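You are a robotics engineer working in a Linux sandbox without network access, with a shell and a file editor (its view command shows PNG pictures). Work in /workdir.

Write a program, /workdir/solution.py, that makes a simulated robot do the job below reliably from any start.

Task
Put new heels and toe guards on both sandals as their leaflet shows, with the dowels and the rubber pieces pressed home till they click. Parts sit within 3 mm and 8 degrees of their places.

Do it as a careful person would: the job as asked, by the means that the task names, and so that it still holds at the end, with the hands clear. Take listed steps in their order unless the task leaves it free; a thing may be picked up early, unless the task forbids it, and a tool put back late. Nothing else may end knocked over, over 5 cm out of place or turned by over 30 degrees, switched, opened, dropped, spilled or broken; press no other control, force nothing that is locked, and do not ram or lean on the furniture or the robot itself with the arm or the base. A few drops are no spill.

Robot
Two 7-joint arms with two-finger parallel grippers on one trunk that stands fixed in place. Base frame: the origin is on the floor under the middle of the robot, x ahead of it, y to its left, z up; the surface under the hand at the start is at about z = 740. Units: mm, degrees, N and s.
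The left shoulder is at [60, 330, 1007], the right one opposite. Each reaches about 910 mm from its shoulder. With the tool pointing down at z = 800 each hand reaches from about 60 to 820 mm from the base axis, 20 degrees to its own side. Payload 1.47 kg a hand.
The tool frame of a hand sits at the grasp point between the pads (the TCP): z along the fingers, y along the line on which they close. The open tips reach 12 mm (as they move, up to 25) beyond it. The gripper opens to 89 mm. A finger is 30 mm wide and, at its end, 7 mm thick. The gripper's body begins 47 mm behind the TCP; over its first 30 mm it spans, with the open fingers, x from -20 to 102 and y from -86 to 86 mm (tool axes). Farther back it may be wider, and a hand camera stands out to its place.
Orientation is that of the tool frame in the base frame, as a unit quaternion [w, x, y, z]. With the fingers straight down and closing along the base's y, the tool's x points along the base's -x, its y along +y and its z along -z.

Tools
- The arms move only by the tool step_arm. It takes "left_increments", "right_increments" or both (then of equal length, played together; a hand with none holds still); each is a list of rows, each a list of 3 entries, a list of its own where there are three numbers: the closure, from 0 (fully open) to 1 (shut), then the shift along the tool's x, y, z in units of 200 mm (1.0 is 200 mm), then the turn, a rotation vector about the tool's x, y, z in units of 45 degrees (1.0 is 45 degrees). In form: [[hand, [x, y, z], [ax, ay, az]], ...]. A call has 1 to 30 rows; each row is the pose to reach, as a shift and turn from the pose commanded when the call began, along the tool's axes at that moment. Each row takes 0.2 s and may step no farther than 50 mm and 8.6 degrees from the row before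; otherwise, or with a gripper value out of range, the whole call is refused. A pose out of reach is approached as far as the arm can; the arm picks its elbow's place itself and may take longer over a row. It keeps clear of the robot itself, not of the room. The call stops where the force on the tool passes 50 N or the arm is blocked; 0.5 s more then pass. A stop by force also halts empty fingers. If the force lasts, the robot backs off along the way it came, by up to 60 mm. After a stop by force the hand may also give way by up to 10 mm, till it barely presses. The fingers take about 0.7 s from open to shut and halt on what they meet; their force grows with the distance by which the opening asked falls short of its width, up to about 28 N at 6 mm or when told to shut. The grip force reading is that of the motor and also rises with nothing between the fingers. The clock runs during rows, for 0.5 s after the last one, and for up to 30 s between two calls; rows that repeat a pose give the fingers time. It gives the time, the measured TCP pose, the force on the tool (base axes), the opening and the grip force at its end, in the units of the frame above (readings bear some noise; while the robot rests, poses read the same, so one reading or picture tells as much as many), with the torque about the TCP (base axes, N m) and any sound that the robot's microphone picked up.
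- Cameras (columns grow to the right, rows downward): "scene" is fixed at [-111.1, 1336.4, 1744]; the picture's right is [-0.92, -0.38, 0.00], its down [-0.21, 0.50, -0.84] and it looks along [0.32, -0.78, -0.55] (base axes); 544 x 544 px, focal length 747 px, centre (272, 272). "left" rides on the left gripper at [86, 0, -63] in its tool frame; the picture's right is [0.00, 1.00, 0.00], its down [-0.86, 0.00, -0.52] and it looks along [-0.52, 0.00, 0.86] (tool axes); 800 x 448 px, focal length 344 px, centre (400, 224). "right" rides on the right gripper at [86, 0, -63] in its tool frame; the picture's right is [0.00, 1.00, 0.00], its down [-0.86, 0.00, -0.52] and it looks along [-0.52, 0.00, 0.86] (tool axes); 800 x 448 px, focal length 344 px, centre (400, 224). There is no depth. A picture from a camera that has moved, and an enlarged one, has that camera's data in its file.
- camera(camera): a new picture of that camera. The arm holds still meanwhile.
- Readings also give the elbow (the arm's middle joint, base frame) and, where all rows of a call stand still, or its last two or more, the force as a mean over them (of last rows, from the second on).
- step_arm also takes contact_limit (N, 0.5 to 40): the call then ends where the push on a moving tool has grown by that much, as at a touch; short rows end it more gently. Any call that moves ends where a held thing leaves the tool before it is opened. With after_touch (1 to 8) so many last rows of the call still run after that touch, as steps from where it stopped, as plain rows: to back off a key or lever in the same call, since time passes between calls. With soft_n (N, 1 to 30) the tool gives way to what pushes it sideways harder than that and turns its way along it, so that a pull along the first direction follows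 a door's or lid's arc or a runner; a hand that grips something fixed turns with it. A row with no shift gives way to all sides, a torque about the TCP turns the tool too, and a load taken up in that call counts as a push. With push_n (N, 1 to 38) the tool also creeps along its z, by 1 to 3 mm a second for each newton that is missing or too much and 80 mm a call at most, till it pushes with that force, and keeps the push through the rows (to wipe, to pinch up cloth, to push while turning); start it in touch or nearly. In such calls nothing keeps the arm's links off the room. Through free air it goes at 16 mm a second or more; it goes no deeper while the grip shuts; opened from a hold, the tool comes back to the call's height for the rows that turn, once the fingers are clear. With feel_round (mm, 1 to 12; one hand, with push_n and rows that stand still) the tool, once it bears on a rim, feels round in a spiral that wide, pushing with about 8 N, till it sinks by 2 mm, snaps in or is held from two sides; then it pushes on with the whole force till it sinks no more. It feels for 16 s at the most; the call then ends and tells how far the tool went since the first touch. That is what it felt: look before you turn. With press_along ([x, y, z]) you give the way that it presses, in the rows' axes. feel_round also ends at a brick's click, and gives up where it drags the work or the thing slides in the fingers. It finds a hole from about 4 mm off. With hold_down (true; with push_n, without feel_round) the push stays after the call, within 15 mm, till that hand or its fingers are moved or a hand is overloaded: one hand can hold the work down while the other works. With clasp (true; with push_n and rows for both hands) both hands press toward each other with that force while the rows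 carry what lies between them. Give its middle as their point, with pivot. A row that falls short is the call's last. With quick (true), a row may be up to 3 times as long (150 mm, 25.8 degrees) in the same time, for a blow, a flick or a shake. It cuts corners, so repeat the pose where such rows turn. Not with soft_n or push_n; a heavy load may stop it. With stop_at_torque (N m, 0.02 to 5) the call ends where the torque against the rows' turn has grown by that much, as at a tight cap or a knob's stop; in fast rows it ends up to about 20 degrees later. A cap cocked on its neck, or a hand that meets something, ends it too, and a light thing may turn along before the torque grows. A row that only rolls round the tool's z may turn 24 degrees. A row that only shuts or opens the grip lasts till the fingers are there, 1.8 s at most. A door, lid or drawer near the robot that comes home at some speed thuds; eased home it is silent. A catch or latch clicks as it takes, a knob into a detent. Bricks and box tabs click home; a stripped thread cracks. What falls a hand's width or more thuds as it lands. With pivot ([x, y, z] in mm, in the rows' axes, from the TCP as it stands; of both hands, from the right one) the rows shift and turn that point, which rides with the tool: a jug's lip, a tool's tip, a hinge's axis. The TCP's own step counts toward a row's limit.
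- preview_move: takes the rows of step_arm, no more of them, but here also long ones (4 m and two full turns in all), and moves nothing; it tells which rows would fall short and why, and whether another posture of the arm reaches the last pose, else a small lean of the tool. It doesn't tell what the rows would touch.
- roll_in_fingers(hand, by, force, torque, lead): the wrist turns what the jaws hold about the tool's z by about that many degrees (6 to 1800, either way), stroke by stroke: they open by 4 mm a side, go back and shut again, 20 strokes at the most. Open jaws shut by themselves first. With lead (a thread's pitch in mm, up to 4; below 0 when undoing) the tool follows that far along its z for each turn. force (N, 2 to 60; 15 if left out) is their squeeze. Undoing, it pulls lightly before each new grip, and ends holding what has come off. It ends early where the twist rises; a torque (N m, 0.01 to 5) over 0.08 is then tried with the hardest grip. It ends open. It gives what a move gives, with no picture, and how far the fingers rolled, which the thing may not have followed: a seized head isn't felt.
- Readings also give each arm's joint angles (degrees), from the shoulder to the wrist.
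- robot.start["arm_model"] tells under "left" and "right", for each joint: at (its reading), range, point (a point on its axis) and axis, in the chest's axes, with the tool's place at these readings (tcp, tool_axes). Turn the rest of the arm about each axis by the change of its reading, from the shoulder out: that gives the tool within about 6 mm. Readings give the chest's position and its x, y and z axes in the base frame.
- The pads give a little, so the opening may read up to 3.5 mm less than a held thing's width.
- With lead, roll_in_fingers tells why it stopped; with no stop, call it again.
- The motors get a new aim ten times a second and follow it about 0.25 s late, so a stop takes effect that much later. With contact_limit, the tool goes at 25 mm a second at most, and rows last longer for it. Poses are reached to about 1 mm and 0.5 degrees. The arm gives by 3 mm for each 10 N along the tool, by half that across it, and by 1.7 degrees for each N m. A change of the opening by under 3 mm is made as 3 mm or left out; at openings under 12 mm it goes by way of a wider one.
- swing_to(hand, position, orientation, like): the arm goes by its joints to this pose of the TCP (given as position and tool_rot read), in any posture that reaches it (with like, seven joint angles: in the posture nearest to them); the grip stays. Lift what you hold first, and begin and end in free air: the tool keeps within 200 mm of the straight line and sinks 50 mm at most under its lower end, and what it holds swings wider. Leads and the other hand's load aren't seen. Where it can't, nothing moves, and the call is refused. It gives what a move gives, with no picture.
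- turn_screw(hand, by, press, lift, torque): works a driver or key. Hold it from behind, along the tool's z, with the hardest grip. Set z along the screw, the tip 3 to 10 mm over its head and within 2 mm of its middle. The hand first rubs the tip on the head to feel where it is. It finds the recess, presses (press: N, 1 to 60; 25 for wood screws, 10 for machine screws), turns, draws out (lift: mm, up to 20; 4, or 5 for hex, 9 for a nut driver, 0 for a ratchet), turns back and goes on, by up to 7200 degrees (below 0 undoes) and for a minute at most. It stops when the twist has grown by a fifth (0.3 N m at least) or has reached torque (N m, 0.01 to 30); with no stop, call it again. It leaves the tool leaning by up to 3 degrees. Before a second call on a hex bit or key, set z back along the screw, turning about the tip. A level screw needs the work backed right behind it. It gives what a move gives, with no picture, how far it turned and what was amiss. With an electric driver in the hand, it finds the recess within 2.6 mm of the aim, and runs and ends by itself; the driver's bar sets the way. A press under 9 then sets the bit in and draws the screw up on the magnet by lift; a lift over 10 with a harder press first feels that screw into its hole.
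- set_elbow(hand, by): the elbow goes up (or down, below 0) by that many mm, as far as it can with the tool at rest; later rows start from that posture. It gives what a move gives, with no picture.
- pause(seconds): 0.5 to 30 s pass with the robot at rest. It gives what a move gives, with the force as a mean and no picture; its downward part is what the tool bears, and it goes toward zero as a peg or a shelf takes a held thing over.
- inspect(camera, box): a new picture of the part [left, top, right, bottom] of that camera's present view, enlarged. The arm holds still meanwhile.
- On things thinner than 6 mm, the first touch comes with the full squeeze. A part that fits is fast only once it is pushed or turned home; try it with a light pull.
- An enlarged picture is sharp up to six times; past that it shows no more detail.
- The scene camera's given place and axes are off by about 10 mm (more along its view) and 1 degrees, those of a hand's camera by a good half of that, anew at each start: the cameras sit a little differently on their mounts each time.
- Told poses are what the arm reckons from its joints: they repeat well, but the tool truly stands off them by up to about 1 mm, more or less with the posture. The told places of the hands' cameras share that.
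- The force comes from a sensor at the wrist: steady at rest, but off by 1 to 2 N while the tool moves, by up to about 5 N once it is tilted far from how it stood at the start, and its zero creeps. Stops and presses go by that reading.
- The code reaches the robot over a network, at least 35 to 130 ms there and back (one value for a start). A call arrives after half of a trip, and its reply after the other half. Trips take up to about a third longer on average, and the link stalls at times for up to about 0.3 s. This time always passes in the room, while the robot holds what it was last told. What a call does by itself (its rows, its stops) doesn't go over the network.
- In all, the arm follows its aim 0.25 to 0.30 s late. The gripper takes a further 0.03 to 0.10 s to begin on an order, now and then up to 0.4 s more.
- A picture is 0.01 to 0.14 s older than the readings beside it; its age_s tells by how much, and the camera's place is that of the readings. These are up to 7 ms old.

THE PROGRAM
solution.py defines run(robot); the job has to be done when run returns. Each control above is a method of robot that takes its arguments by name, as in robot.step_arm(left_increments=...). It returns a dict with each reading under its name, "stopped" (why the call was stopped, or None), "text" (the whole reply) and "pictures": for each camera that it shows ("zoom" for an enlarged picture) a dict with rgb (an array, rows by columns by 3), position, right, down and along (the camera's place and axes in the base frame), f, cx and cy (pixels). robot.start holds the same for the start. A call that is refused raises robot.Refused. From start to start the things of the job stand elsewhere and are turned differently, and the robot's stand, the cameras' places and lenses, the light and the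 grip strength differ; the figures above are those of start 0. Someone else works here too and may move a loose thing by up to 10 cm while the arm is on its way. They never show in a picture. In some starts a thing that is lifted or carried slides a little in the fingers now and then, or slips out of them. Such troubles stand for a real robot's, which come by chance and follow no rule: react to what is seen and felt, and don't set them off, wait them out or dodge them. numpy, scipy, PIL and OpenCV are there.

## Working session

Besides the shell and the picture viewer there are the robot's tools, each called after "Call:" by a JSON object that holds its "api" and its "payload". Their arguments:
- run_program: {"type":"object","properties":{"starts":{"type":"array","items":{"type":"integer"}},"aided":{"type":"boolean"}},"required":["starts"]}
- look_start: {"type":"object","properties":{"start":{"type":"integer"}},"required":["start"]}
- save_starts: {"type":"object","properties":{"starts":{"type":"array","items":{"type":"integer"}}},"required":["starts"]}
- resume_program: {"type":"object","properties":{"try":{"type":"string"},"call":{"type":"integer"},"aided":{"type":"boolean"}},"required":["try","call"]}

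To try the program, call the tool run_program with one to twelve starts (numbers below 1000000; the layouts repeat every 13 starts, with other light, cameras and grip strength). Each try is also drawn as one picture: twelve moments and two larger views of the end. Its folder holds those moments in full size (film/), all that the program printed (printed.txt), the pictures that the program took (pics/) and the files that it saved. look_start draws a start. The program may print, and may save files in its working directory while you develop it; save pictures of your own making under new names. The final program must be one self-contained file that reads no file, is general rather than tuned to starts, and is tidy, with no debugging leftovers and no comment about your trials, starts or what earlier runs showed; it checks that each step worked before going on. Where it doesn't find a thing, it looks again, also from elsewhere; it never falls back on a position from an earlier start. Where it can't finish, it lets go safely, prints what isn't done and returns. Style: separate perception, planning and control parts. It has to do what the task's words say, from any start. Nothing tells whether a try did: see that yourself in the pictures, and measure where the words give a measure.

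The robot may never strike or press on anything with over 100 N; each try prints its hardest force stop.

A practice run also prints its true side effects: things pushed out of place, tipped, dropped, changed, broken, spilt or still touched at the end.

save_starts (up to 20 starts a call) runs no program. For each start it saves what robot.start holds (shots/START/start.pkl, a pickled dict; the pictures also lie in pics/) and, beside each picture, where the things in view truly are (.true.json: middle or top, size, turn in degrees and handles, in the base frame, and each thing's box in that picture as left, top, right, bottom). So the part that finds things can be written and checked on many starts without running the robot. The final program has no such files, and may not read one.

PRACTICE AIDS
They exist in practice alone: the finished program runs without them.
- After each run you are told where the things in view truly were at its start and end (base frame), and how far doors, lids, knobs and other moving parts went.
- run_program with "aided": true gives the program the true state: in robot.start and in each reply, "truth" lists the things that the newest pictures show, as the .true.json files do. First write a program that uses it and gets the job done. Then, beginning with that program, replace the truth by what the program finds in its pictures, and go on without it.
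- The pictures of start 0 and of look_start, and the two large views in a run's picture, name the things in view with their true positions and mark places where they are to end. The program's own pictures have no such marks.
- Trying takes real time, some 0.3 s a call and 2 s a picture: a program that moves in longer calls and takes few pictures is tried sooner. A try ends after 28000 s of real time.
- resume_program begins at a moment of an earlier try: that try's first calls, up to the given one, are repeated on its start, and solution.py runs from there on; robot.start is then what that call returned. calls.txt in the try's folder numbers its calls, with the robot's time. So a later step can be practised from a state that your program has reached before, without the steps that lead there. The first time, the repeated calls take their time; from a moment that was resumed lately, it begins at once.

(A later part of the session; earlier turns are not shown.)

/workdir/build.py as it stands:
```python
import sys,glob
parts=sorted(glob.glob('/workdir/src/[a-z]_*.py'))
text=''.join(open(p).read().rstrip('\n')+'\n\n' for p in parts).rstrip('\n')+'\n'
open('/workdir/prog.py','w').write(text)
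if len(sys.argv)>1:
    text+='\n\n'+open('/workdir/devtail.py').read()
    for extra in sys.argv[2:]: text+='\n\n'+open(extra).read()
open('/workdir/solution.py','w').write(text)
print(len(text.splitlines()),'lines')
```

```bash
cd /workdir; ls; wc -l src/*.py devtail.py build.py; cat src/a_geometry.py
```

```text
__pycache__
build.py
cal.pkl
calL.npy
calR.npy
devtail.py
ex
jt.py
nt.sh
off.py
old
pics
prof.py
prog.py
rows.pkl
runs
sheet.py
shots
solution.py
src
start0
surv.pkl
t.py
t10.py
t11.py
t12.py
t13.py
t14.py
t15.py
t16.py
t17.py
t2.py
t3.py
t4.py
t5.py
t6.py
t7.py
t8.py
t9.py
tr.sh
trace.txt
vw.py
  336 src/a_geometry.py
  383 src/b_perception.py
  242 src/c_planning.py
  198 src/d_control.py
  312 src/e_job.py
   77 devtail.py
    9 build.py
 1557 total
"""Fits new heels and toe guards to the two sandals on the cobbler's stand.

The leaflet's order is kept: dowels, heel lifts, heel blocks, heel tips, toe guards.
Units are mm, degrees, N and s; a pose is a 4 x 4 matrix.
"""
from collections import namedtuple
from copy import copy
from functools import lru_cache
from itertools import product

import cv2
import numpy as np
from scipy import fft, ndimage
from scipy.optimize import least_squares
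from scipy.spatial import ConvexHull
from scipy.spatial.transform import Rotation


class Trouble(Exception):
    """A step did not work out; it may be tried again."""


class Slipped(Trouble):
    """The thing in the hand has left it."""


class OutOfReach(Trouble):
    """The arm cannot follow."""


# =============================================================================
# Geometry
# =============================================================================

DOWN = np.diag([-1.0, 1.0, -1.0, 1.0])


def shift(x=0.0, y=0.0, z=0.0):
    pose = np.eye(4)
    pose[:3, 3] = x, y, z
    return pose


def turn(x=0.0, y=0.0, z=0.0):
    """The pose that turns by a rotation vector."""
    pose = np.eye(4)
    pose[:3, :3] = Rotation.from_rotvec([x, y, z], degrees=True).as_matrix()
    return pose


def offset(six):
    return shift(*six[:3]) @ turn(*six[3:])


def inverse(pose):
    return np.linalg.inv(pose)


def place_of(pose):
    return pose[:3, 3].copy()


def placed_at(pose, position):
    moved = pose.copy()
    moved[:3, 3] = position
    return moved


def rotation_vector(pose):
    return Rotation.from_matrix(pose[:3, :3]).as_rotvec(degrees=True)


def yaw_of(pose):
    return np.degrees(np.arctan2(pose[1, 0], pose[0, 0]))


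def angle_between(a, b):
    return np.degrees(np.arctan2(np.linalg.norm(np.cross(a, b)), np.dot(a, b)))


def swing(a, b):
    """The rotation vector that takes direction a to direction b by the shortest way."""
    axis = np.cross(a, b)
    return axis / max(np.linalg.norm(axis), 1e-9) * angle_between(a, b)


def wrap(angle):
    return (angle + 180.0) % 360.0 - 180.0


def carry(pose, points):
    return np.asarray(points, float) @ pose[:3, :3].T + pose[:3, 3]


def gap(a, b):
    """The level distance between two poses."""
    return float(np.linalg.norm(a[:2, 3] - b[:2, 3]))


def circle(radius, x=0.0, y=0.0, count=24):
    angles = np.arange(count) * 2 * np.pi / count
    return np.c_[x + radius * np.cos(angles), y + radius * np.sin(angles)]


def rectangle(x0, x1, y0, y1):
    return np.array([(x0, y0), (x1, y0), (x1, y1), (x0, y1)], float)


def at_height(outline, z):
    return np.c_[outline, np.full(len(outline), float(z))]


def box(x0, x1, y0, y1, z0, z1):
    outline = rectangle(x0, x1, y0, y1)
    return np.vstack([at_height(outline, z0), at_height(outline, z1)])


def along_line(corners, spacing, closed=True):
    """Evenly spread points on a polygon, and its direction at each."""
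    path = np.vstack([corners, corners[:1]]) if closed else np.asarray(corners, float)
    sides = np.diff(path, axis=0)
    lengths = np.linalg.norm(sides, axis=1)
    ends = np.cumsum(lengths)
    count = max(int(round(ends[-1] / spacing)), 2)
    way = (np.arange(count) + 0.5) * ends[-1] / count
    side = np.searchsorted(ends, way)
    directions = sides[side] / lengths[side, None]
    return path[side + 1] - directions * (ends[side] - way)[:, None], directions


def prism(outline, bottom, top):
    return np.vstack([at_height(outline, bottom), np.c_[outline, np.broadcast_to(top, len(outline))]])


def skin(corners, spacing):
    """Points spread over the surface of a convex body."""
    points = []
    for a, b, c in corners[ConvexHull(corners).simplices]:
        n = int(max(np.linalg.norm(b - a), np.linalg.norm(c - a), np.linalg.norm(c - b)) / spacing) + 1
        points += [a + (i * (b - a) + j * (c - a)) / n for i in range(n + 1) for j in range(n + 1 - i)]
    points = np.array(points)
    return points[np.unique(np.floor(points / (0.6 * spacing)), axis=0, return_index=True)[1]]


class Solid:
    """A convex body that the hand has to keep clear of and that the camera cannot see through."""

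    def __init__(self, corners):
        planes = np.unique(ConvexHull(corners).equations.round(5), axis=0)
        self.normals, self.offsets = planes[:, :3], planes[:, 3]
        self.low, self.high = corners.min(0), corners.max(0)

    def distance(self, points, horizon=20.0):
        """How near the nearest of the points comes; below 0 if it is inside."""
        near = points[np.all((points > self.low - horizon) & (points < self.high + horizon), axis=1)]
        return float((near @ self.normals.T + self.offsets).max(1).min(initial=horizon))

    def hides(self, eye, points):
        rates = (points - eye) @ self.normals.T
        cuts = -(self.normals @ eye + self.offsets) / np.where(rates == 0, 1e-9, rates)
        return np.where(rates < 0, cuts, 0).max(-1) < np.where(rates >= 0, cuts, 0.99).min(-1).clip(max=0.99)


# =============================================================================
# The hand, in the tool's axes
# =============================================================================

FULL_OPENING = 88.8
FINGER_HALF_WIDTH = 15.0
CAMERA_TILT = 31.1
# The camera as it should sit: the picture's right, its down, the line of sight, the place.
MOUNT = np.array([[0.0, -0.8562, -0.5167, 86.0],
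                  [1.0, 0.0, 0.0, 0.0],
                  [0.0, -0.5167, 0.8562, -63.0],
                  [0.0, 0.0, 0.0, 1.0]])


def finger_reach(opening):
    """How far the finger tips stand beyond the TCP: they swing forward as they close."""
    return -30.0 + np.sqrt(55.0 ** 2 - (opening / 2 - 8.9) ** 2)


def finger_boxes(opening):
    """The fingers as boxes (x0, x1, y0, y1, z0, z1)."""
    inner, tip = opening / 2, finger_reach(opening)
    boxes = [(-15, 15, inner, inner + 7, tip - 42, tip), (-12, 12, inner + 5, inner + 14, tip - 55, tip - 8)]
    return boxes + [(x0, x1, -y1, -y0, z0, z1) for x0, x1, y0, y1, z0, z1 in boxes]


@lru_cache(maxsize=None)
def hand_points(opening):
    """Points on the surface of the whole hand."""
    inner, tip = opening / 2, finger_reach(opening)
    link = np.vstack([box(-10, 10, inner + 5, inner + 22, tip - 50, tip - 38),
                      box(-8, 8, 20, min(inner + 52, 87), -75, -56)])
    body = np.vstack([box(-22, 22, -53, 53, -60, -47), box(-37, 37, -53, 53, -150, -140)])
    bodies = [link, link * (1, -1, 1), body, box(-58, -33, -16, 16, -125, -85), box(72, 113, -24, 24, -104, -64),
              box(30, 80, -10, 10, -135, -100), box(-52, 52, -52, 52, -300, -150)]
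    return np.vstack([skin(box(*bounds), 4.0) for bounds in finger_boxes(opening)]
                     + [skin(corners, 9.0) for corners in bodies])


# =============================================================================
# The things of the job
#
# A part's origin lies in its underside, between its two holes; once it is in
# place its x points to the sandal's toe. The stand's origin lies between the
# two heel seats, with the same axes.
# =============================================================================

class Shape:
    """Convex solids, and lines drawn on their faces, as a camera sees them."""

    def __init__(self, solids=(), lines=(), spacing=2.0):
        self.solids = [np.asarray(solid, float) for solid in solids]
        self.spacing = spacing
        self.lines = [(*along_line(corners, spacing * closeness, closed), np.array(normal, float))
                      for corners, normal, closed, closeness in lines]
        self.corners = np.vstack(self.solids or [points for points, _, _ in self.lines])
        self.middle = (self.corners.min(0) + self.corners.max(0)) / 2

    def edges(self, eye):
        """Points on the edges that show from the eye (in the shape's axes), and their directions."""
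        seen = [(points, directions) for points, directions, normal in self.lines
                if np.dot(normal, eye - points[0]) > 0.15 * np.linalg.norm(eye - points[0])]
        for solid in self.solids:
            sight = turn(*swing([0, 0, 1], solid.mean(0) - eye))[:3, :3]
            rays = (solid - eye) @ sight
            rim = cv2.convexHull(np.float32(1000 * rays[:, :2] / rays[:, 2:]), returnPoints=False)
            seen.append(along_line(solid[rim[:, 0]], self.spacing))
        return np.vstack([p for p, _ in seen]), np.vstack([d for _, d in seen])


def face_line(outline, z, facing=1, closed=True, closeness=1.0):
    return at_height(outline, z), (0, 0, facing), closed, closeness


def hole_lines(radius, half_spacing, z, facing=1):
    return [face_line(circle(radius, 0, side * half_spacing), z, facing, closeness=0.75) for side in (-1, 1)]


def heel_outline(scale):
    angles = np.radians(np.linspace(90, 270, 15))
    back = np.c_[-1.7 + 27.3 * np.cos(angles), 26.1 * np.sin(angles)]
    return scale * np.vstack([[(26.1, -25.0), (26.1, 25.0)], back])


def guard_outline(scale):
    half = np.array([(-10.6, 26.0), (2.0, 24.3), (8.0, 22.0), (13.4, 18.2), (17.9, 12.9), (20.9, 6.6)])
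    return scale * np.vstack([half, [(22.0, 0.0)], half[::-1] * (1, -1)])


def slab(under, top, height, hole_radius, hole_y, through):
    lines = [face_line(under, 0, -1), face_line(top, height)] + hole_lines(hole_radius, hole_y, 0, -1)
    return Shape([np.vstack([at_height(under, 0), at_height(top, height)])],
                 lines + (hole_lines(hole_radius, hole_y, height) if through else []))


def rod(profile, y=0.0):
    return np.vstack([at_height(circle(radius, 0, y), z) for z, radius in profile])


@lru_cache(maxsize=None)
def dowel_shape(hidden=0.0):
    """A dowel of which the lowest part is hidden in a hole."""
    foot = [(hidden, 5.0)] if hidden else [(0.0, 3.3), (1.5, 5.0)]
    lines = [face_line(circle(3.3), DOWEL_LENGTH, closeness=0.5)]
    lines += [] if hidden else [face_line(circle(3.3), 0, -1, closeness=0.5)]
    return Shape([rod(foot + [(DOWEL_LENGTH - 2.5, 5.0), (DOWEL_LENGTH, 3.3)])], lines, spacing=1.2)


def sandal_solids(y):
    """A sandal on its last, filled out down to the table."""
    sections = [(28, 27, 0), (55, 27, 13), (80, 33, 30), (105, 42, 37), (135, 45, 37), (160, 41, 37), (185, 30, 37),
                (200, 19, 37), (209, 5, 37)]
    solids = [prism(heel_outline(1.05) + (0, y), -SEAT_HEIGHT, 0)]
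    for stretch in (sections[0:2], sections[1:4], sections[3:]):
        rim = np.array([(x, y + side * half, z) for x, half, z in stretch for side in (1, -1)])
        solids.append(prism(rim[:, :2], -SEAT_HEIGHT, rim[:, 2]))
    return solids


TABLE_Z = 740.0
SEAT_HEIGHT = 75.0
SANDAL_Y = (60.0, -60.0)
HOLE_Y = 11.0
PIN_Y, PIN_LENGTH = 12.0, 6.0
DOWEL_LENGTH = 56.0
RACK_FLOOR = 5.0
RACK_SLOTS = (-67.5, -22.5, 22.5, 67.5)
STAND_SOLIDS = ([box(-40, 131, -116, 116, -SEAT_HEIGHT, 8 - SEAT_HEIGHT)]
                + [solid for y in SANDAL_Y for solid in sandal_solids(y)])

# tint: red over green, green over blue and brightness, as logarithms and against the table.
# grip: how high over the underside the finger tips hold it. site: its x and z on the stand.
# entry: how high over its site it meets its hole, dowels or pins.
Kind = namedtuple("Kind", "name shape height tint grip site entry clicks")
DOWEL = Kind("dowel", dowel_shape(), DOWEL_LENGTH, (0.14, 0.27, -0.2), 37.0, (0.0, -12.0), 12.0, True)
LIFT = Kind("heel lift", slab(heel_outline(1.01), heel_outline(1.0), 8.0, 5.5, HOLE_Y, True),
            8.0, (0.04, 0.12, 0.03), 1.5, (0.0, 0.0), 44.0, False)
BLOCK = Kind("heel block", slab(heel_outline(1.0), heel_outline(0.895), 30.0, 5.5, HOLE_Y, True),
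             30.0, (0.26, 0.13, -0.65), 11.0, (0.0, 8.0), 36.0, False)
TIP = Kind("heel tip", slab(heel_outline(0.895), heel_outline(0.89), 10.0, 5.25, HOLE_Y, False),
           10.0, (0.0, -0.04, -1.25), 2.5, (0.0, 38.0), 6.0, True)
GUARD = Kind("toe guard", slab(guard_outline(1.0), guard_outline(1.0), 10.0, 3.25, PIN_Y, False),
             10.0, (0.49, 0.93, -0.58), 2.5, (174.0, 37.5), PIN_LENGTH, True)
RACK = Kind("dowel block", Shape([box(-85, 85, -22, 22, 0, 22)], [face_line(rectangle(-85, 85, -22, 22), 22)]),
            22.0, DOWEL.tint, None, None, None, False)
FLAT_KINDS = (LIFT, BLOCK, TIP, GUARD)
HEEL_KINDS = (LIFT, BLOCK, TIP)
RUBBER_KINDS = (TIP, GUARD)

HOLE = Shape(lines=[face_line(circle(5.25), 0)], spacing=0.8)
HOLE_PLACES = np.array([(0.0, y + side * HOLE_Y, 0.0) for y in SANDAL_Y for side in (1, -1)])
HOLES = Shape(lines=[face_line(circle(5.25, 0, y), 0) for _, y, _ in HOLE_PLACES], spacing=1.5)
SEAT = Shape(lines=hole_lines(5.25, HOLE_Y, 0) + [face_line(heel_outline(1.015)[1:], 0, closed=False)])
PINS = Shape([rod([(0, 3.0), (PIN_LENGTH - 1, 3.0), (PIN_LENGTH, 2.0)], y) for y in (PIN_Y, -PIN_Y)],
             hole_lines(2.0, PIN_Y, PIN_LENGTH), spacing=0.8)
LEAFLET = Shape(lines=[(np.array([(141, 210, 265), (0, 210, 0), (0, -210, 0), (141, -210, 265)], float),
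                        (-0.88, 0, 0.47), False, 1.0)], spacing=6.0)
LEAFLET_SOLID = np.array([(x, y, z) for x, z in ((-4, 0), (137, 268), (195, 0)) for y in (-214, 214)], float)


class Part:
    """A thing of the job and where it is believed to be."""

    def __init__(self, kind, pose):
        self.kind, self.pose = kind, pose

    @property
    def middle(self):
        return carry(self.pose, self.kind.shape.middle)

    @property
    def solid(self):
        return Solid(carry(self.pose, self.kind.shape.corners))
```

```bash
cd /workdir; cat src/b_perception.py
```

```text
# =============================================================================
# Perception
# =============================================================================

Fit = namedtuple("Fit", "pose support")


class View:
    """A picture of a hand's camera, tied to the pose of the tool."""

    def __init__(self, picture, tcp, opening, mount):
        self.rgb = np.float32(picture["rgb"])
        self.focal = float(picture["f"])
        self.centre = np.array([picture["cx"], picture["cy"]], float) - 0.5
        axes = np.array([picture["right"], picture["down"], picture["along"]], float).T
        self.tool = shift(*tcp)
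        self.tool[:3, :3] = Rotation.from_matrix(axes @ MOUNT[:3, :3].T).as_matrix()
        self.opening = opening
        self.camera = self.tool @ mount
        self.screens = []
        self._field = None

    @property
    def eye(self):
        return self.camera[:3, 3]

    def project(self, points):
        rays = (np.asarray(points, float) - self.eye) @ self.camera[:3, :3]
        return self.centre + self.focal * rays[..., :2] / np.maximum(rays[..., 2:], 1.0)

    def pixel_size(self, point):
        return float(np.dot(point - self.eye, self.camera[:3, 2])) / self.focal

    def shows(self, points, margin=3.0):
        """Which points lie in the picture and are hidden neither by the fingers nor by the screens."""
        pixels = self.project(points)
        shown = np.all((pixels > margin) & (pixels < np.array(self.rgb.shape[1::-1]) - 1 - margin), axis=-1)
        to_tool = inverse(self.tool)
        eye = carry(to_tool, self.eye)
        rays = carry(to_tool, points) - eye
        rays[np.abs(rays) < 1e-6] = 1e-6
        for bounds in finger_boxes(self.opening + 1.0):
            cuts = (np.reshape(bounds, (3, 2)) - eye[:, None]) / rays[..., None]
            enter, leave = cuts.min(-1).max(-1), cuts.max(-1).min(-1)
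            shown &= ~((enter < leave) & (enter < 0.99))
        for solid in self.screens:
            shown[shown] = ~solid.hides(self.eye, points[shown])
        return shown

    def behind(self, screens):
        """The same view, with the knowledge that these solids may stand in the way."""
        view = copy(self)
        view.screens = list(screens)
        return view

    def colours(self, points):
        return sample(self.rgb, self.project(points))

    @property
    def field(self):
        if self._field is None:
            self._field = cv2.GaussianBlur(edge_field(self.rgb), (0, 0), 1.5)
        return self._field


def sample(image, pixels):
    """The image at pixel places of any array shape."""
    pixels = np.float32(pixels)
    flat = pixels.reshape(-1, 2)
    rows = np.resize(flat, (len(flat) // 1024 + 1, 1024, 2))
    values = cv2.remap(image, rows, None, cv2.INTER_LINEAR, borderMode=cv2.BORDER_REPLICATE)
    return values.reshape(-1, *image.shape[2:])[:len(flat)].reshape(*pixels.shape[:-1], *image.shape[2:])


def edge_field(rgb):
    """Sharp edges as unit vectors of twice their angle, whatever their contrast; soft shadows drop out."""
    levels = cv2.GaussianBlur(np.log(rgb + 16.0), (0, 0), 0.9)
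    slopes = [cv2.Sobel(levels, cv2.CV_32F, dx, 1 - dx, scale=0.125) for dx in (1, 0)]
    gx, gy = [slope - 0.8 * cv2.GaussianBlur(slope, (0, 0), 3.0) for slope in slopes]
    power = (gx * gx + gy * gy).sum(2)
    peak = cv2.dilate(power, np.ones((5, 5), np.uint8))
    field = np.dstack([(gx * gx - gy * gy).sum(2), (2 * gx * gy).sum(2)])
    return field / (peak + 0.012 ** 2)[..., None]


def scan_plane(view, shape, z, area, yaws, cell=1.0):
    """How well the shape's upper face, level at height z, matches at each place of the area and each yaw.

    The area is (x0, x1, y0, y1). Returns the scores [yaw, y, x] with the x and y of the grid.
    """
    points = np.vstack([p for p, _, normal in shape.lines if normal[2] > 0])[:, :2]
    directions = np.vstack([d for _, d, normal in shape.lines if normal[2] > 0])
    border = int(np.linalg.norm(points, axis=1).max() / cell) + 3
    xs = np.arange(area[0] - border * cell, area[1] + border * cell, cell)
    ys = np.arange(area[2] - border * cell, area[3] + border * cell, cell)
    plane = np.dstack([*np.meshgrid(xs, ys), np.full((len(ys), len(xs)), z)])
    pixels = view.project(plane)
    step = np.median(np.linalg.norm(np.diff(pixels, axis=0), axis=-1))
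    smooth = cv2.GaussianBlur(view.rgb, (0, 0), 0.4 * step) if step > 1.3 else view.rgb
    field = edge_field(sample(smooth, pixels)) * view.shows(plane)[..., None]
    field = cv2.GaussianBlur(field, (0, 0), 1.0)
    size = [fft.next_fast_len(n) for n in field.shape[:2]]
    spectrum = fft.fft2(np.complex64(field[..., 0] + 1j * field[..., 1]), size)
    scores = []
    for yaw in yaws:
        spin = np.exp(1j * np.radians(yaw))
        spots = (points[:, 0] + 1j * points[:, 1]) * spin / cell
        kernel = np.zeros(size, np.complex64)
        np.add.at(kernel, (np.rint(spots.imag).astype(int), np.rint(spots.real).astype(int)),
                  -((directions[:, 0] + 1j * directions[:, 1]) * spin) ** 2 / len(points))
        match = fft.ifft2(spectrum * np.conj(fft.fft2(kernel))).real
        scores.append(match[border:len(ys) - border, border:len(xs) - border])
    return np.array(scores), xs[border:-border], ys[border:-border]


def best_matches(scores, xs, ys, yaws, count, apart):
    """The highest peaks of a scan as (x, y, yaw, score)."""
    best = scores.max(0)
    window = 2 * int(apart / (xs[1] - xs[0])) + 1
    rows, columns = np.nonzero((best == ndimage.maximum_filter(best, window)) & (best > 0.05))
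    order = np.argsort(-best[rows, columns])[:count]
    return [(xs[j], ys[i], yaws[scores[:, i, j].argmax()], best[i, j]) for i, j in zip(rows[order], columns[order])]


def match_poses(view, shape, poses):
    """How well the shape's edges match at each of many poses, all of which show it from much the same side."""
    poses = np.array(poses)
    points, directions = shape.edges(carry(inverse(poses[len(poses) // 2]), view.eye))
    turns = poses[:, :3, :3].transpose(0, 2, 1)
    world = points @ turns + poses[:, None, :3, 3]
    pixels = view.project(world)
    dx, dy = np.moveaxis(view.project(world + 0.1 * directions @ turns) - pixels, -1, 0)
    field = sample(view.field, pixels)
    agreement = (field[..., 0] * (dy * dy - dx * dx) - field[..., 1] * 2 * dx * dy) / (dx * dx + dy * dy + 1e-12)
    return (agreement * view.shows(world)).mean(1)


def edge_offsets(view, pixels, normals, reach, spread):
    """For each pixel, how far along its normal the likeliest edge lies, and how sure that is."""
    steps = np.arange(-np.ceil(reach) - 2, np.ceil(reach) + 2.1, 0.5)
    tangents = normals[:, ::-1] * (1, -1)
    line = pixels[:, None] + steps[:, None] * normals[:, None]
    profile = sum(sample(view.rgb, line + side * tangents[:, None]) for side in (-1.5, -0.5, 0.5, 1.5)) / 4
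    slope = 2 * ndimage.gaussian_filter1d(profile, 1.6, axis=1, order=1)
    contrast = np.linalg.norm(slope, axis=2)
    strength = contrast / (ndimage.uniform_filter1d(profile.mean(2), 7, axis=1) + 25.0)
    middle = contrast[:, 1:-1]
    peaks = (middle >= contrast[:, :-2]) & (middle > contrast[:, 2:])
    bend = np.minimum(contrast[:, :-2] - 2 * middle + contrast[:, 2:], -1e-6)
    places = steps[1:-1] + 0.25 * np.clip((contrast[:, :-2] - contrast[:, 2:]) / bend, -1, 1)
    strength = strength[:, 1:-1]
    sureness = peaks * strength ** 2 / (strength ** 2 + 0.02 ** 2) * np.exp(-0.5 * (places / spread) ** 2)
    rows, choice = np.arange(len(pixels)), (sureness * strength ** 0.3).argmax(1)
    return places[rows, choice], sureness[rows, choice]


def visible_edges(view, shape, pose):
    """The shape's edge points that show in the view (own axes), their pixels and their normals there."""
    points, directions = shape.edges(carry(inverse(pose), view.eye))
    world = carry(pose, points)
    shown = view.shows(world)
    pixels = view.project(world[shown])
    tangents = view.project(carry(pose, points[shown] + 0.1 * directions[shown])) - pixels
    normals = tangents[:, ::-1] * (1, -1) / (np.linalg.norm(tangents, axis=1, keepdims=True) + 1e-9)
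    return points[shown], pixels, normals, shown.mean()


def fit_shape(view, shape, pose, freedom, reach=3.0):
    """Moves the shape onto the edges of the picture.

    freedom tells how far it is likely to be off along and about each of its own axes. The support is the
    share of its edges that the picture bears out.
    """
    freedom = np.asarray(freedom, float)
    free = np.nonzero(freedom)[0]
    change = np.zeros(6)
    size = view.pixel_size(carry(pose, shape.middle))
    if size <= 0:
        return Fit(pose, 0.0)
    finest = max(0.25 / size, 0.8)
    for spread in list(np.geomspace(max(reach / size, finest), finest, 6)) + [finest] * 2:
        points, pixels, normals, share = visible_edges(view, shape, pose @ offset(change))
        if share < 0.3:
            return Fit(pose, 0.0)
        places, sureness = edge_offsets(view, pixels, normals, 2 * spread, spread)
        if len(free):
            nudged = [view.project(carry(pose @ offset(change + 0.01 * np.eye(6)[k]), points)) for k in free]
            slopes = np.stack([((other - pixels) * normals).sum(1) / 0.01 for other in nudged], 1)
            weights = sureness / (1.5 * spread) ** 2
            normal = slopes.T @ (weights[:, None] * slopes) + np.diag(freedom[free] ** -2.0)
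            change[free] += np.linalg.solve(normal, slopes.T @ (weights * places) - change[free] / freedom[free] ** 2)
    return Fit(pose @ offset(change), float(sureness.mean()) * min(1.0, share / 0.6))


def find_stand(view, table_z):
    """The stand's pose from the two heel seats, which lie side by side; None if they do not show."""
    z = table_z + SEAT_HEIGHT
    yaws = np.arange(-40, 41, 4.0)
    scores, xs, ys = scan_plane(view, SEAT, z, (150, 750, -400, 400), yaws, cell=1.25)
    for k, yaw in enumerate(yaws):
        loose = ndimage.maximum_filter(scores[k], 5)
        across = np.array([np.cos(np.radians(yaw)), -np.sin(np.radians(yaw))]) * SANDAL_Y[0] / 1.25
        scores[k] = np.minimum(*[ndimage.shift(loose, side * across, order=1) for side in (1, -1)])
    for x, y, yaw, _ in best_matches(scores, xs, ys, yaws, 3, 20.0):
        fit = fit_shape(view, HOLES, shift(x, y, z) @ turn(z=yaw), (4, 4, 6, 0, 0, 3), reach=3.0)
        if fit.support > 0.5:
            return fit.pose
    return None


def find_holes(view, stand, leeway):
    """The pixels of those heel holes that show clearly, by their numbers."""
    yaws = [yaw_of(stand)]
    sight = place_of(stand) - view.eye
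    matches = []
    for scale in np.arange(0.86, 1.15, 0.02):
        x, y, z = view.eye + scale * sight
        scan = scan_plane(view, HOLES, z, (x - leeway, x + leeway, y - leeway, y + leeway), yaws)
        matches += [(score, x, y, z) for x, y, _, score in best_matches(*scan, yaws, 1, leeway)]
    if not matches:
        return {}
    row = fit_shape(view, HOLES, placed_at(stand, max(matches)[1:]), (3, 3, 6, 2, 0, 2), reach=2.5).pose
    found = {}
    for number, place in enumerate(HOLE_PLACES):
        hole = fit_shape(view, HOLE, row @ shift(*place), (1, 1, 0, 0, 0, 0), reach=0.8)
        if hole.support > 0.65 and view.shows(carry(hole.pose, HOLE.corners)).all():
            found[number] = view.project(place_of(hole.pose))
    return found if len(found) >= 3 else {}


def calibrate(sightings, stand):
    """The camera's true mount and the stand's pose that best explain the holes seen from many sides.

    Returns them with the remaining misfit in mm.
    """
    def unpack(values):
        return MOUNT @ offset(values[:6]), stand @ shift(*values[6:9]) @ turn(z=values[9])

    def misfits(values):
        mount, pose = unpack(values)
        errors = []
        for view, holes in sightings:
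            view.camera = view.tool @ mount
            for number, pixel in holes.items():
                point = carry(pose, HOLE_PLACES[number])
                errors.extend((view.project(point) - pixel) * view.pixel_size(point))
        return np.r_[errors, 0.25 * values / (8, 8, 12, 0.8, 0.8, 0.8, 15, 15, 15, 5)]

    result = least_squares(misfits, np.zeros(10), loss="soft_l1", f_scale=0.3)
    return (*unpack(result.x), float(np.sqrt(np.mean(misfits(result.x)[:-10] ** 2))))



def find_leaflet(views, stand):
    """The middle of the foot of the leaflet, which leans behind the stand."""
    poses = [stand @ shift(x, y, -SEAT_HEIGHT) @ turn(z=yaw)
             for x in range(210, 312, 4) for y in range(-120, 121, 4) for yaw in (-4, -2, 0, 2, 4)]
    return poses[int(np.argmax(sum(match_poses(view, LEAFLET, poses) for view in views)))]


def is_blue(colours):
    return colours[..., 2] > 1.15 * colours[..., 0] + 10


def find_tape(view, stand):
    """The y, on the stand's axes, of the blue tape beyond which someone else works; None if there is none."""
    ys = np.arange(150.0, 400.0, 2.0)
    points = carry(stand, np.dstack([*np.meshgrid(np.arange(-150.0, 200.0, 10.0), ys), np.full((len(ys), 35), -SEAT_HEIGHT)]))
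    blue = (is_blue(view.colours(points)) & view.shows(points)).mean(1) > 0.5
    return float(np.median(ys[blue])) if blue.any() else None


def tint_of(view, kind, pose):
    """The colour of a part against what lies round it."""
    corners = kind.shape.corners
    rim, directions = along_line(corners[corners[:, 2] == kind.height], 3.0)
    spokes, outward = rim - rim.mean(0), np.cross(directions, (0, 0, 1))
    outward *= np.sign((outward * spokes).sum(1, keepdims=True))
    inside = carry(pose, rim.mean(0) + 0.8 * spokes)
    around = at_height(carry(pose, rim + 18.0 * outward)[:, :2], carry(pose, corners)[:, 2].min())
    inside, around = view.colours(inside[view.shows(inside)]), view.colours(around[view.shows(around)])
    around = around[~is_blue(around)]
    if min(len(inside), len(around)) < 5:
        return np.full(3, np.inf)
    red, green, blue = np.log((np.median(inside, 0) + 8) / (np.median(around, 0) + 8))
    return np.array([red - green, green - blue, (red + green + blue) / 3])


def has_colour(view, kind, pose):
    tint = tint_of(view, kind, pose)
    odds = {other.name: np.linalg.norm((tint - other.tint) / (0.1, 0.12, 0.45)) for other in FLAT_KINDS + (kind,)}
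    return odds[kind.name] < 3.5 and odds[kind.name] == min(odds.values())


def best_fit(view, shape, poses, freedom, reach):
    return max((fit_shape(view, shape, pose, freedom, reach) for pose in poses), key=lambda fit: fit.support)


def refit_loose(view, kind, pose):
    """The fit of a part that lies on the table near the pose; shadows along its rim may mislead a single try."""
    starts = [shift(x, y) @ pose for x, y in ((0, 0), (2, 0), (-2, 0), (0, 2), (0, -2))]
    return best_fit(view, kind.shape, starts, (3, 3, 0, 0, 0, 5), reach=2.0)


def find_loose(view, kind, table_z, area, screens):
    """Fits of the parts of this kind that lie right side up in the area, the best first."""
    yaws = np.arange(0.0, 180.0, 2.5) if kind is RACK else np.arange(0.0, 360.0, 7.5)
    scan = scan_plane(view, kind.shape, table_z + kind.height, area, yaws, cell=1.25)
    view = view.behind(screens)
    fits = []
    for x, y, yaw, _ in best_matches(*scan, yaws, 8, 12.0):
        fit = fit_shape(view, kind.shape, shift(x, y, table_z) @ turn(z=yaw), (3, 3, 0, 0, 0, 5), reach=2.5)
        if fit.support > 0.45 and has_colour(view, kind, fit.pose):
            fits.append(refit_loose(view, kind, fit.pose))
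    fits = sorted((fit for fit in fits if fit.support > 0.7), key=lambda fit: -fit.support)
    return [fit for k, fit in enumerate(fits) if all(gap(fit.pose, other.pose) > 25 for other in fits[:k])]


def fit_standing_dowel(view, pose, hidden, leeway):
    """The fit of a dowel whose foot is hidden in a hole at the pose and whose top may lean by so many mm."""
    shape, lean = dowel_shape(hidden), np.degrees(leeway / DOWEL_LENGTH)
    poses = [pose @ turn(x, y) for x, y in product(np.linspace(-lean, lean, 9), repeat=2)]
    start = poses[int(match_poses(view, shape, poses).argmax())]
    return fit_shape(view, shape, start, (0.5, 0.5, 0.5, 2, 2, 0), reach=1.0)


def find_dowels(view, rack):
    """The dowels that stand in the rack."""
    slots = [rack @ shift(x, 0, RACK_FLOOR) for x in RACK_SLOTS]
    return [fit_standing_dowel(view, slot, RACK.height - RACK_FLOOR, 3.0) for slot in slots]


def fit_held(view, kind, held):
    """The pose, in the tool's axes, of the part in the fingers; it may have slid or turned between the pads."""
    width = np.ptp(carry(held, kind.shape.corners)[:, 1])
    squash = min(view.opening / width, 1.0) if kind in RUBBER_KINDS else 1.0
    hand = view.tool @ np.diag([1.0, squash, 1.0, 1.0])
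    if kind is DOWEL:  # the pads hide its sides
        view = copy(view)
        view.opening -= 2.5
    pads = shift(z=finger_reach(view.opening) - 5.0)
    slides = np.array(list(product(np.arange(-12.0, 12.1, 1.5), np.arange(-16.5, 16.6, 1.5))))
    peaks = []
    for angle in np.arange(-27.0, 27.1, 3.0):
        turned = pads @ turn(y=angle) @ inverse(pads) @ held
        poses = [hand @ shift(x, 0, z) @ turned for x, z in slides]
        scores = match_poses(view, kind.shape, poses) - 0.004 * np.abs(slides[:, 0]) - 0.002 * abs(angle)
        peaks.append((scores.max(), poses[int(scores.argmax())]))
    spin = 0 if kind is DOWEL else 3
    unmoved = fit_shape(view, kind.shape, hand @ held, (1.5, 1.5, 0.5, 1, 1, spin), reach=2.5)
    starts = [pose for _, pose in sorted(peaks, key=lambda peak: -peak[0])[:5]]
    moved = best_fit(view, kind.shape, starts, (2, 2, 2, 3, 3, spin), reach=1.5)
    note("INHAND", _six(inverse(hand @ held) @ unmoved.pose), unmoved.support, _six(inverse(hand @ held) @ moved.pose), moved.support)
    fit = moved if moved.support > unmoved.support + 0.08 else unmoved
    return Fit(inverse(hand) @ fit.pose, fit.support)


def fit_hole(view, site):
    """The pose of a dowel in the heel hole that lies near the site."""
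    mouth = shift(z=-DOWEL.site[1])
    fit = fit_shape(view, HOLE, site @ mouth, (2, 2, 0, 0, 0, 0), reach=2.0)
    return Fit(fit.pose @ inverse(mouth), fit.support)


def fit_pins(view, site):
    poses = [site @ shift(x, y) for x, y in product(np.arange(-5.0, 5.1), repeat=2)]
    start = poses[int(match_poses(view, PINS, poses).argmax())]
    return fit_shape(view, PINS, start, (2, 2, 0, 0, 0, 1.5), reach=1.0)


def fit_on_site(view, kind, site):
    """The fit of a part that should sit at the site, but may stand proud of it."""
    if kind is DOWEL:
        return fit_standing_dowel(view, site, kind.entry, 5.0)
    poses = [site @ shift(x, y, z) @ turn(z=yaw) for z in np.arange(0.0, kind.entry + 0.1, 2.0)
             for x, y, yaw in product((-1.5, 0, 1.5), (-1.5, 0, 1.5), (-4, 0, 4))]
    starts = [site, poses[int(match_poses(view, kind.shape, poses).argmax())]]
    return best_fit(view, kind.shape, starts, (2, 2, 1.5, 2, 2, 4), reach=2.0)


def top_of(dowel):
    return carry(dowel, (0, 0, DOWEL_LENGTH))
```

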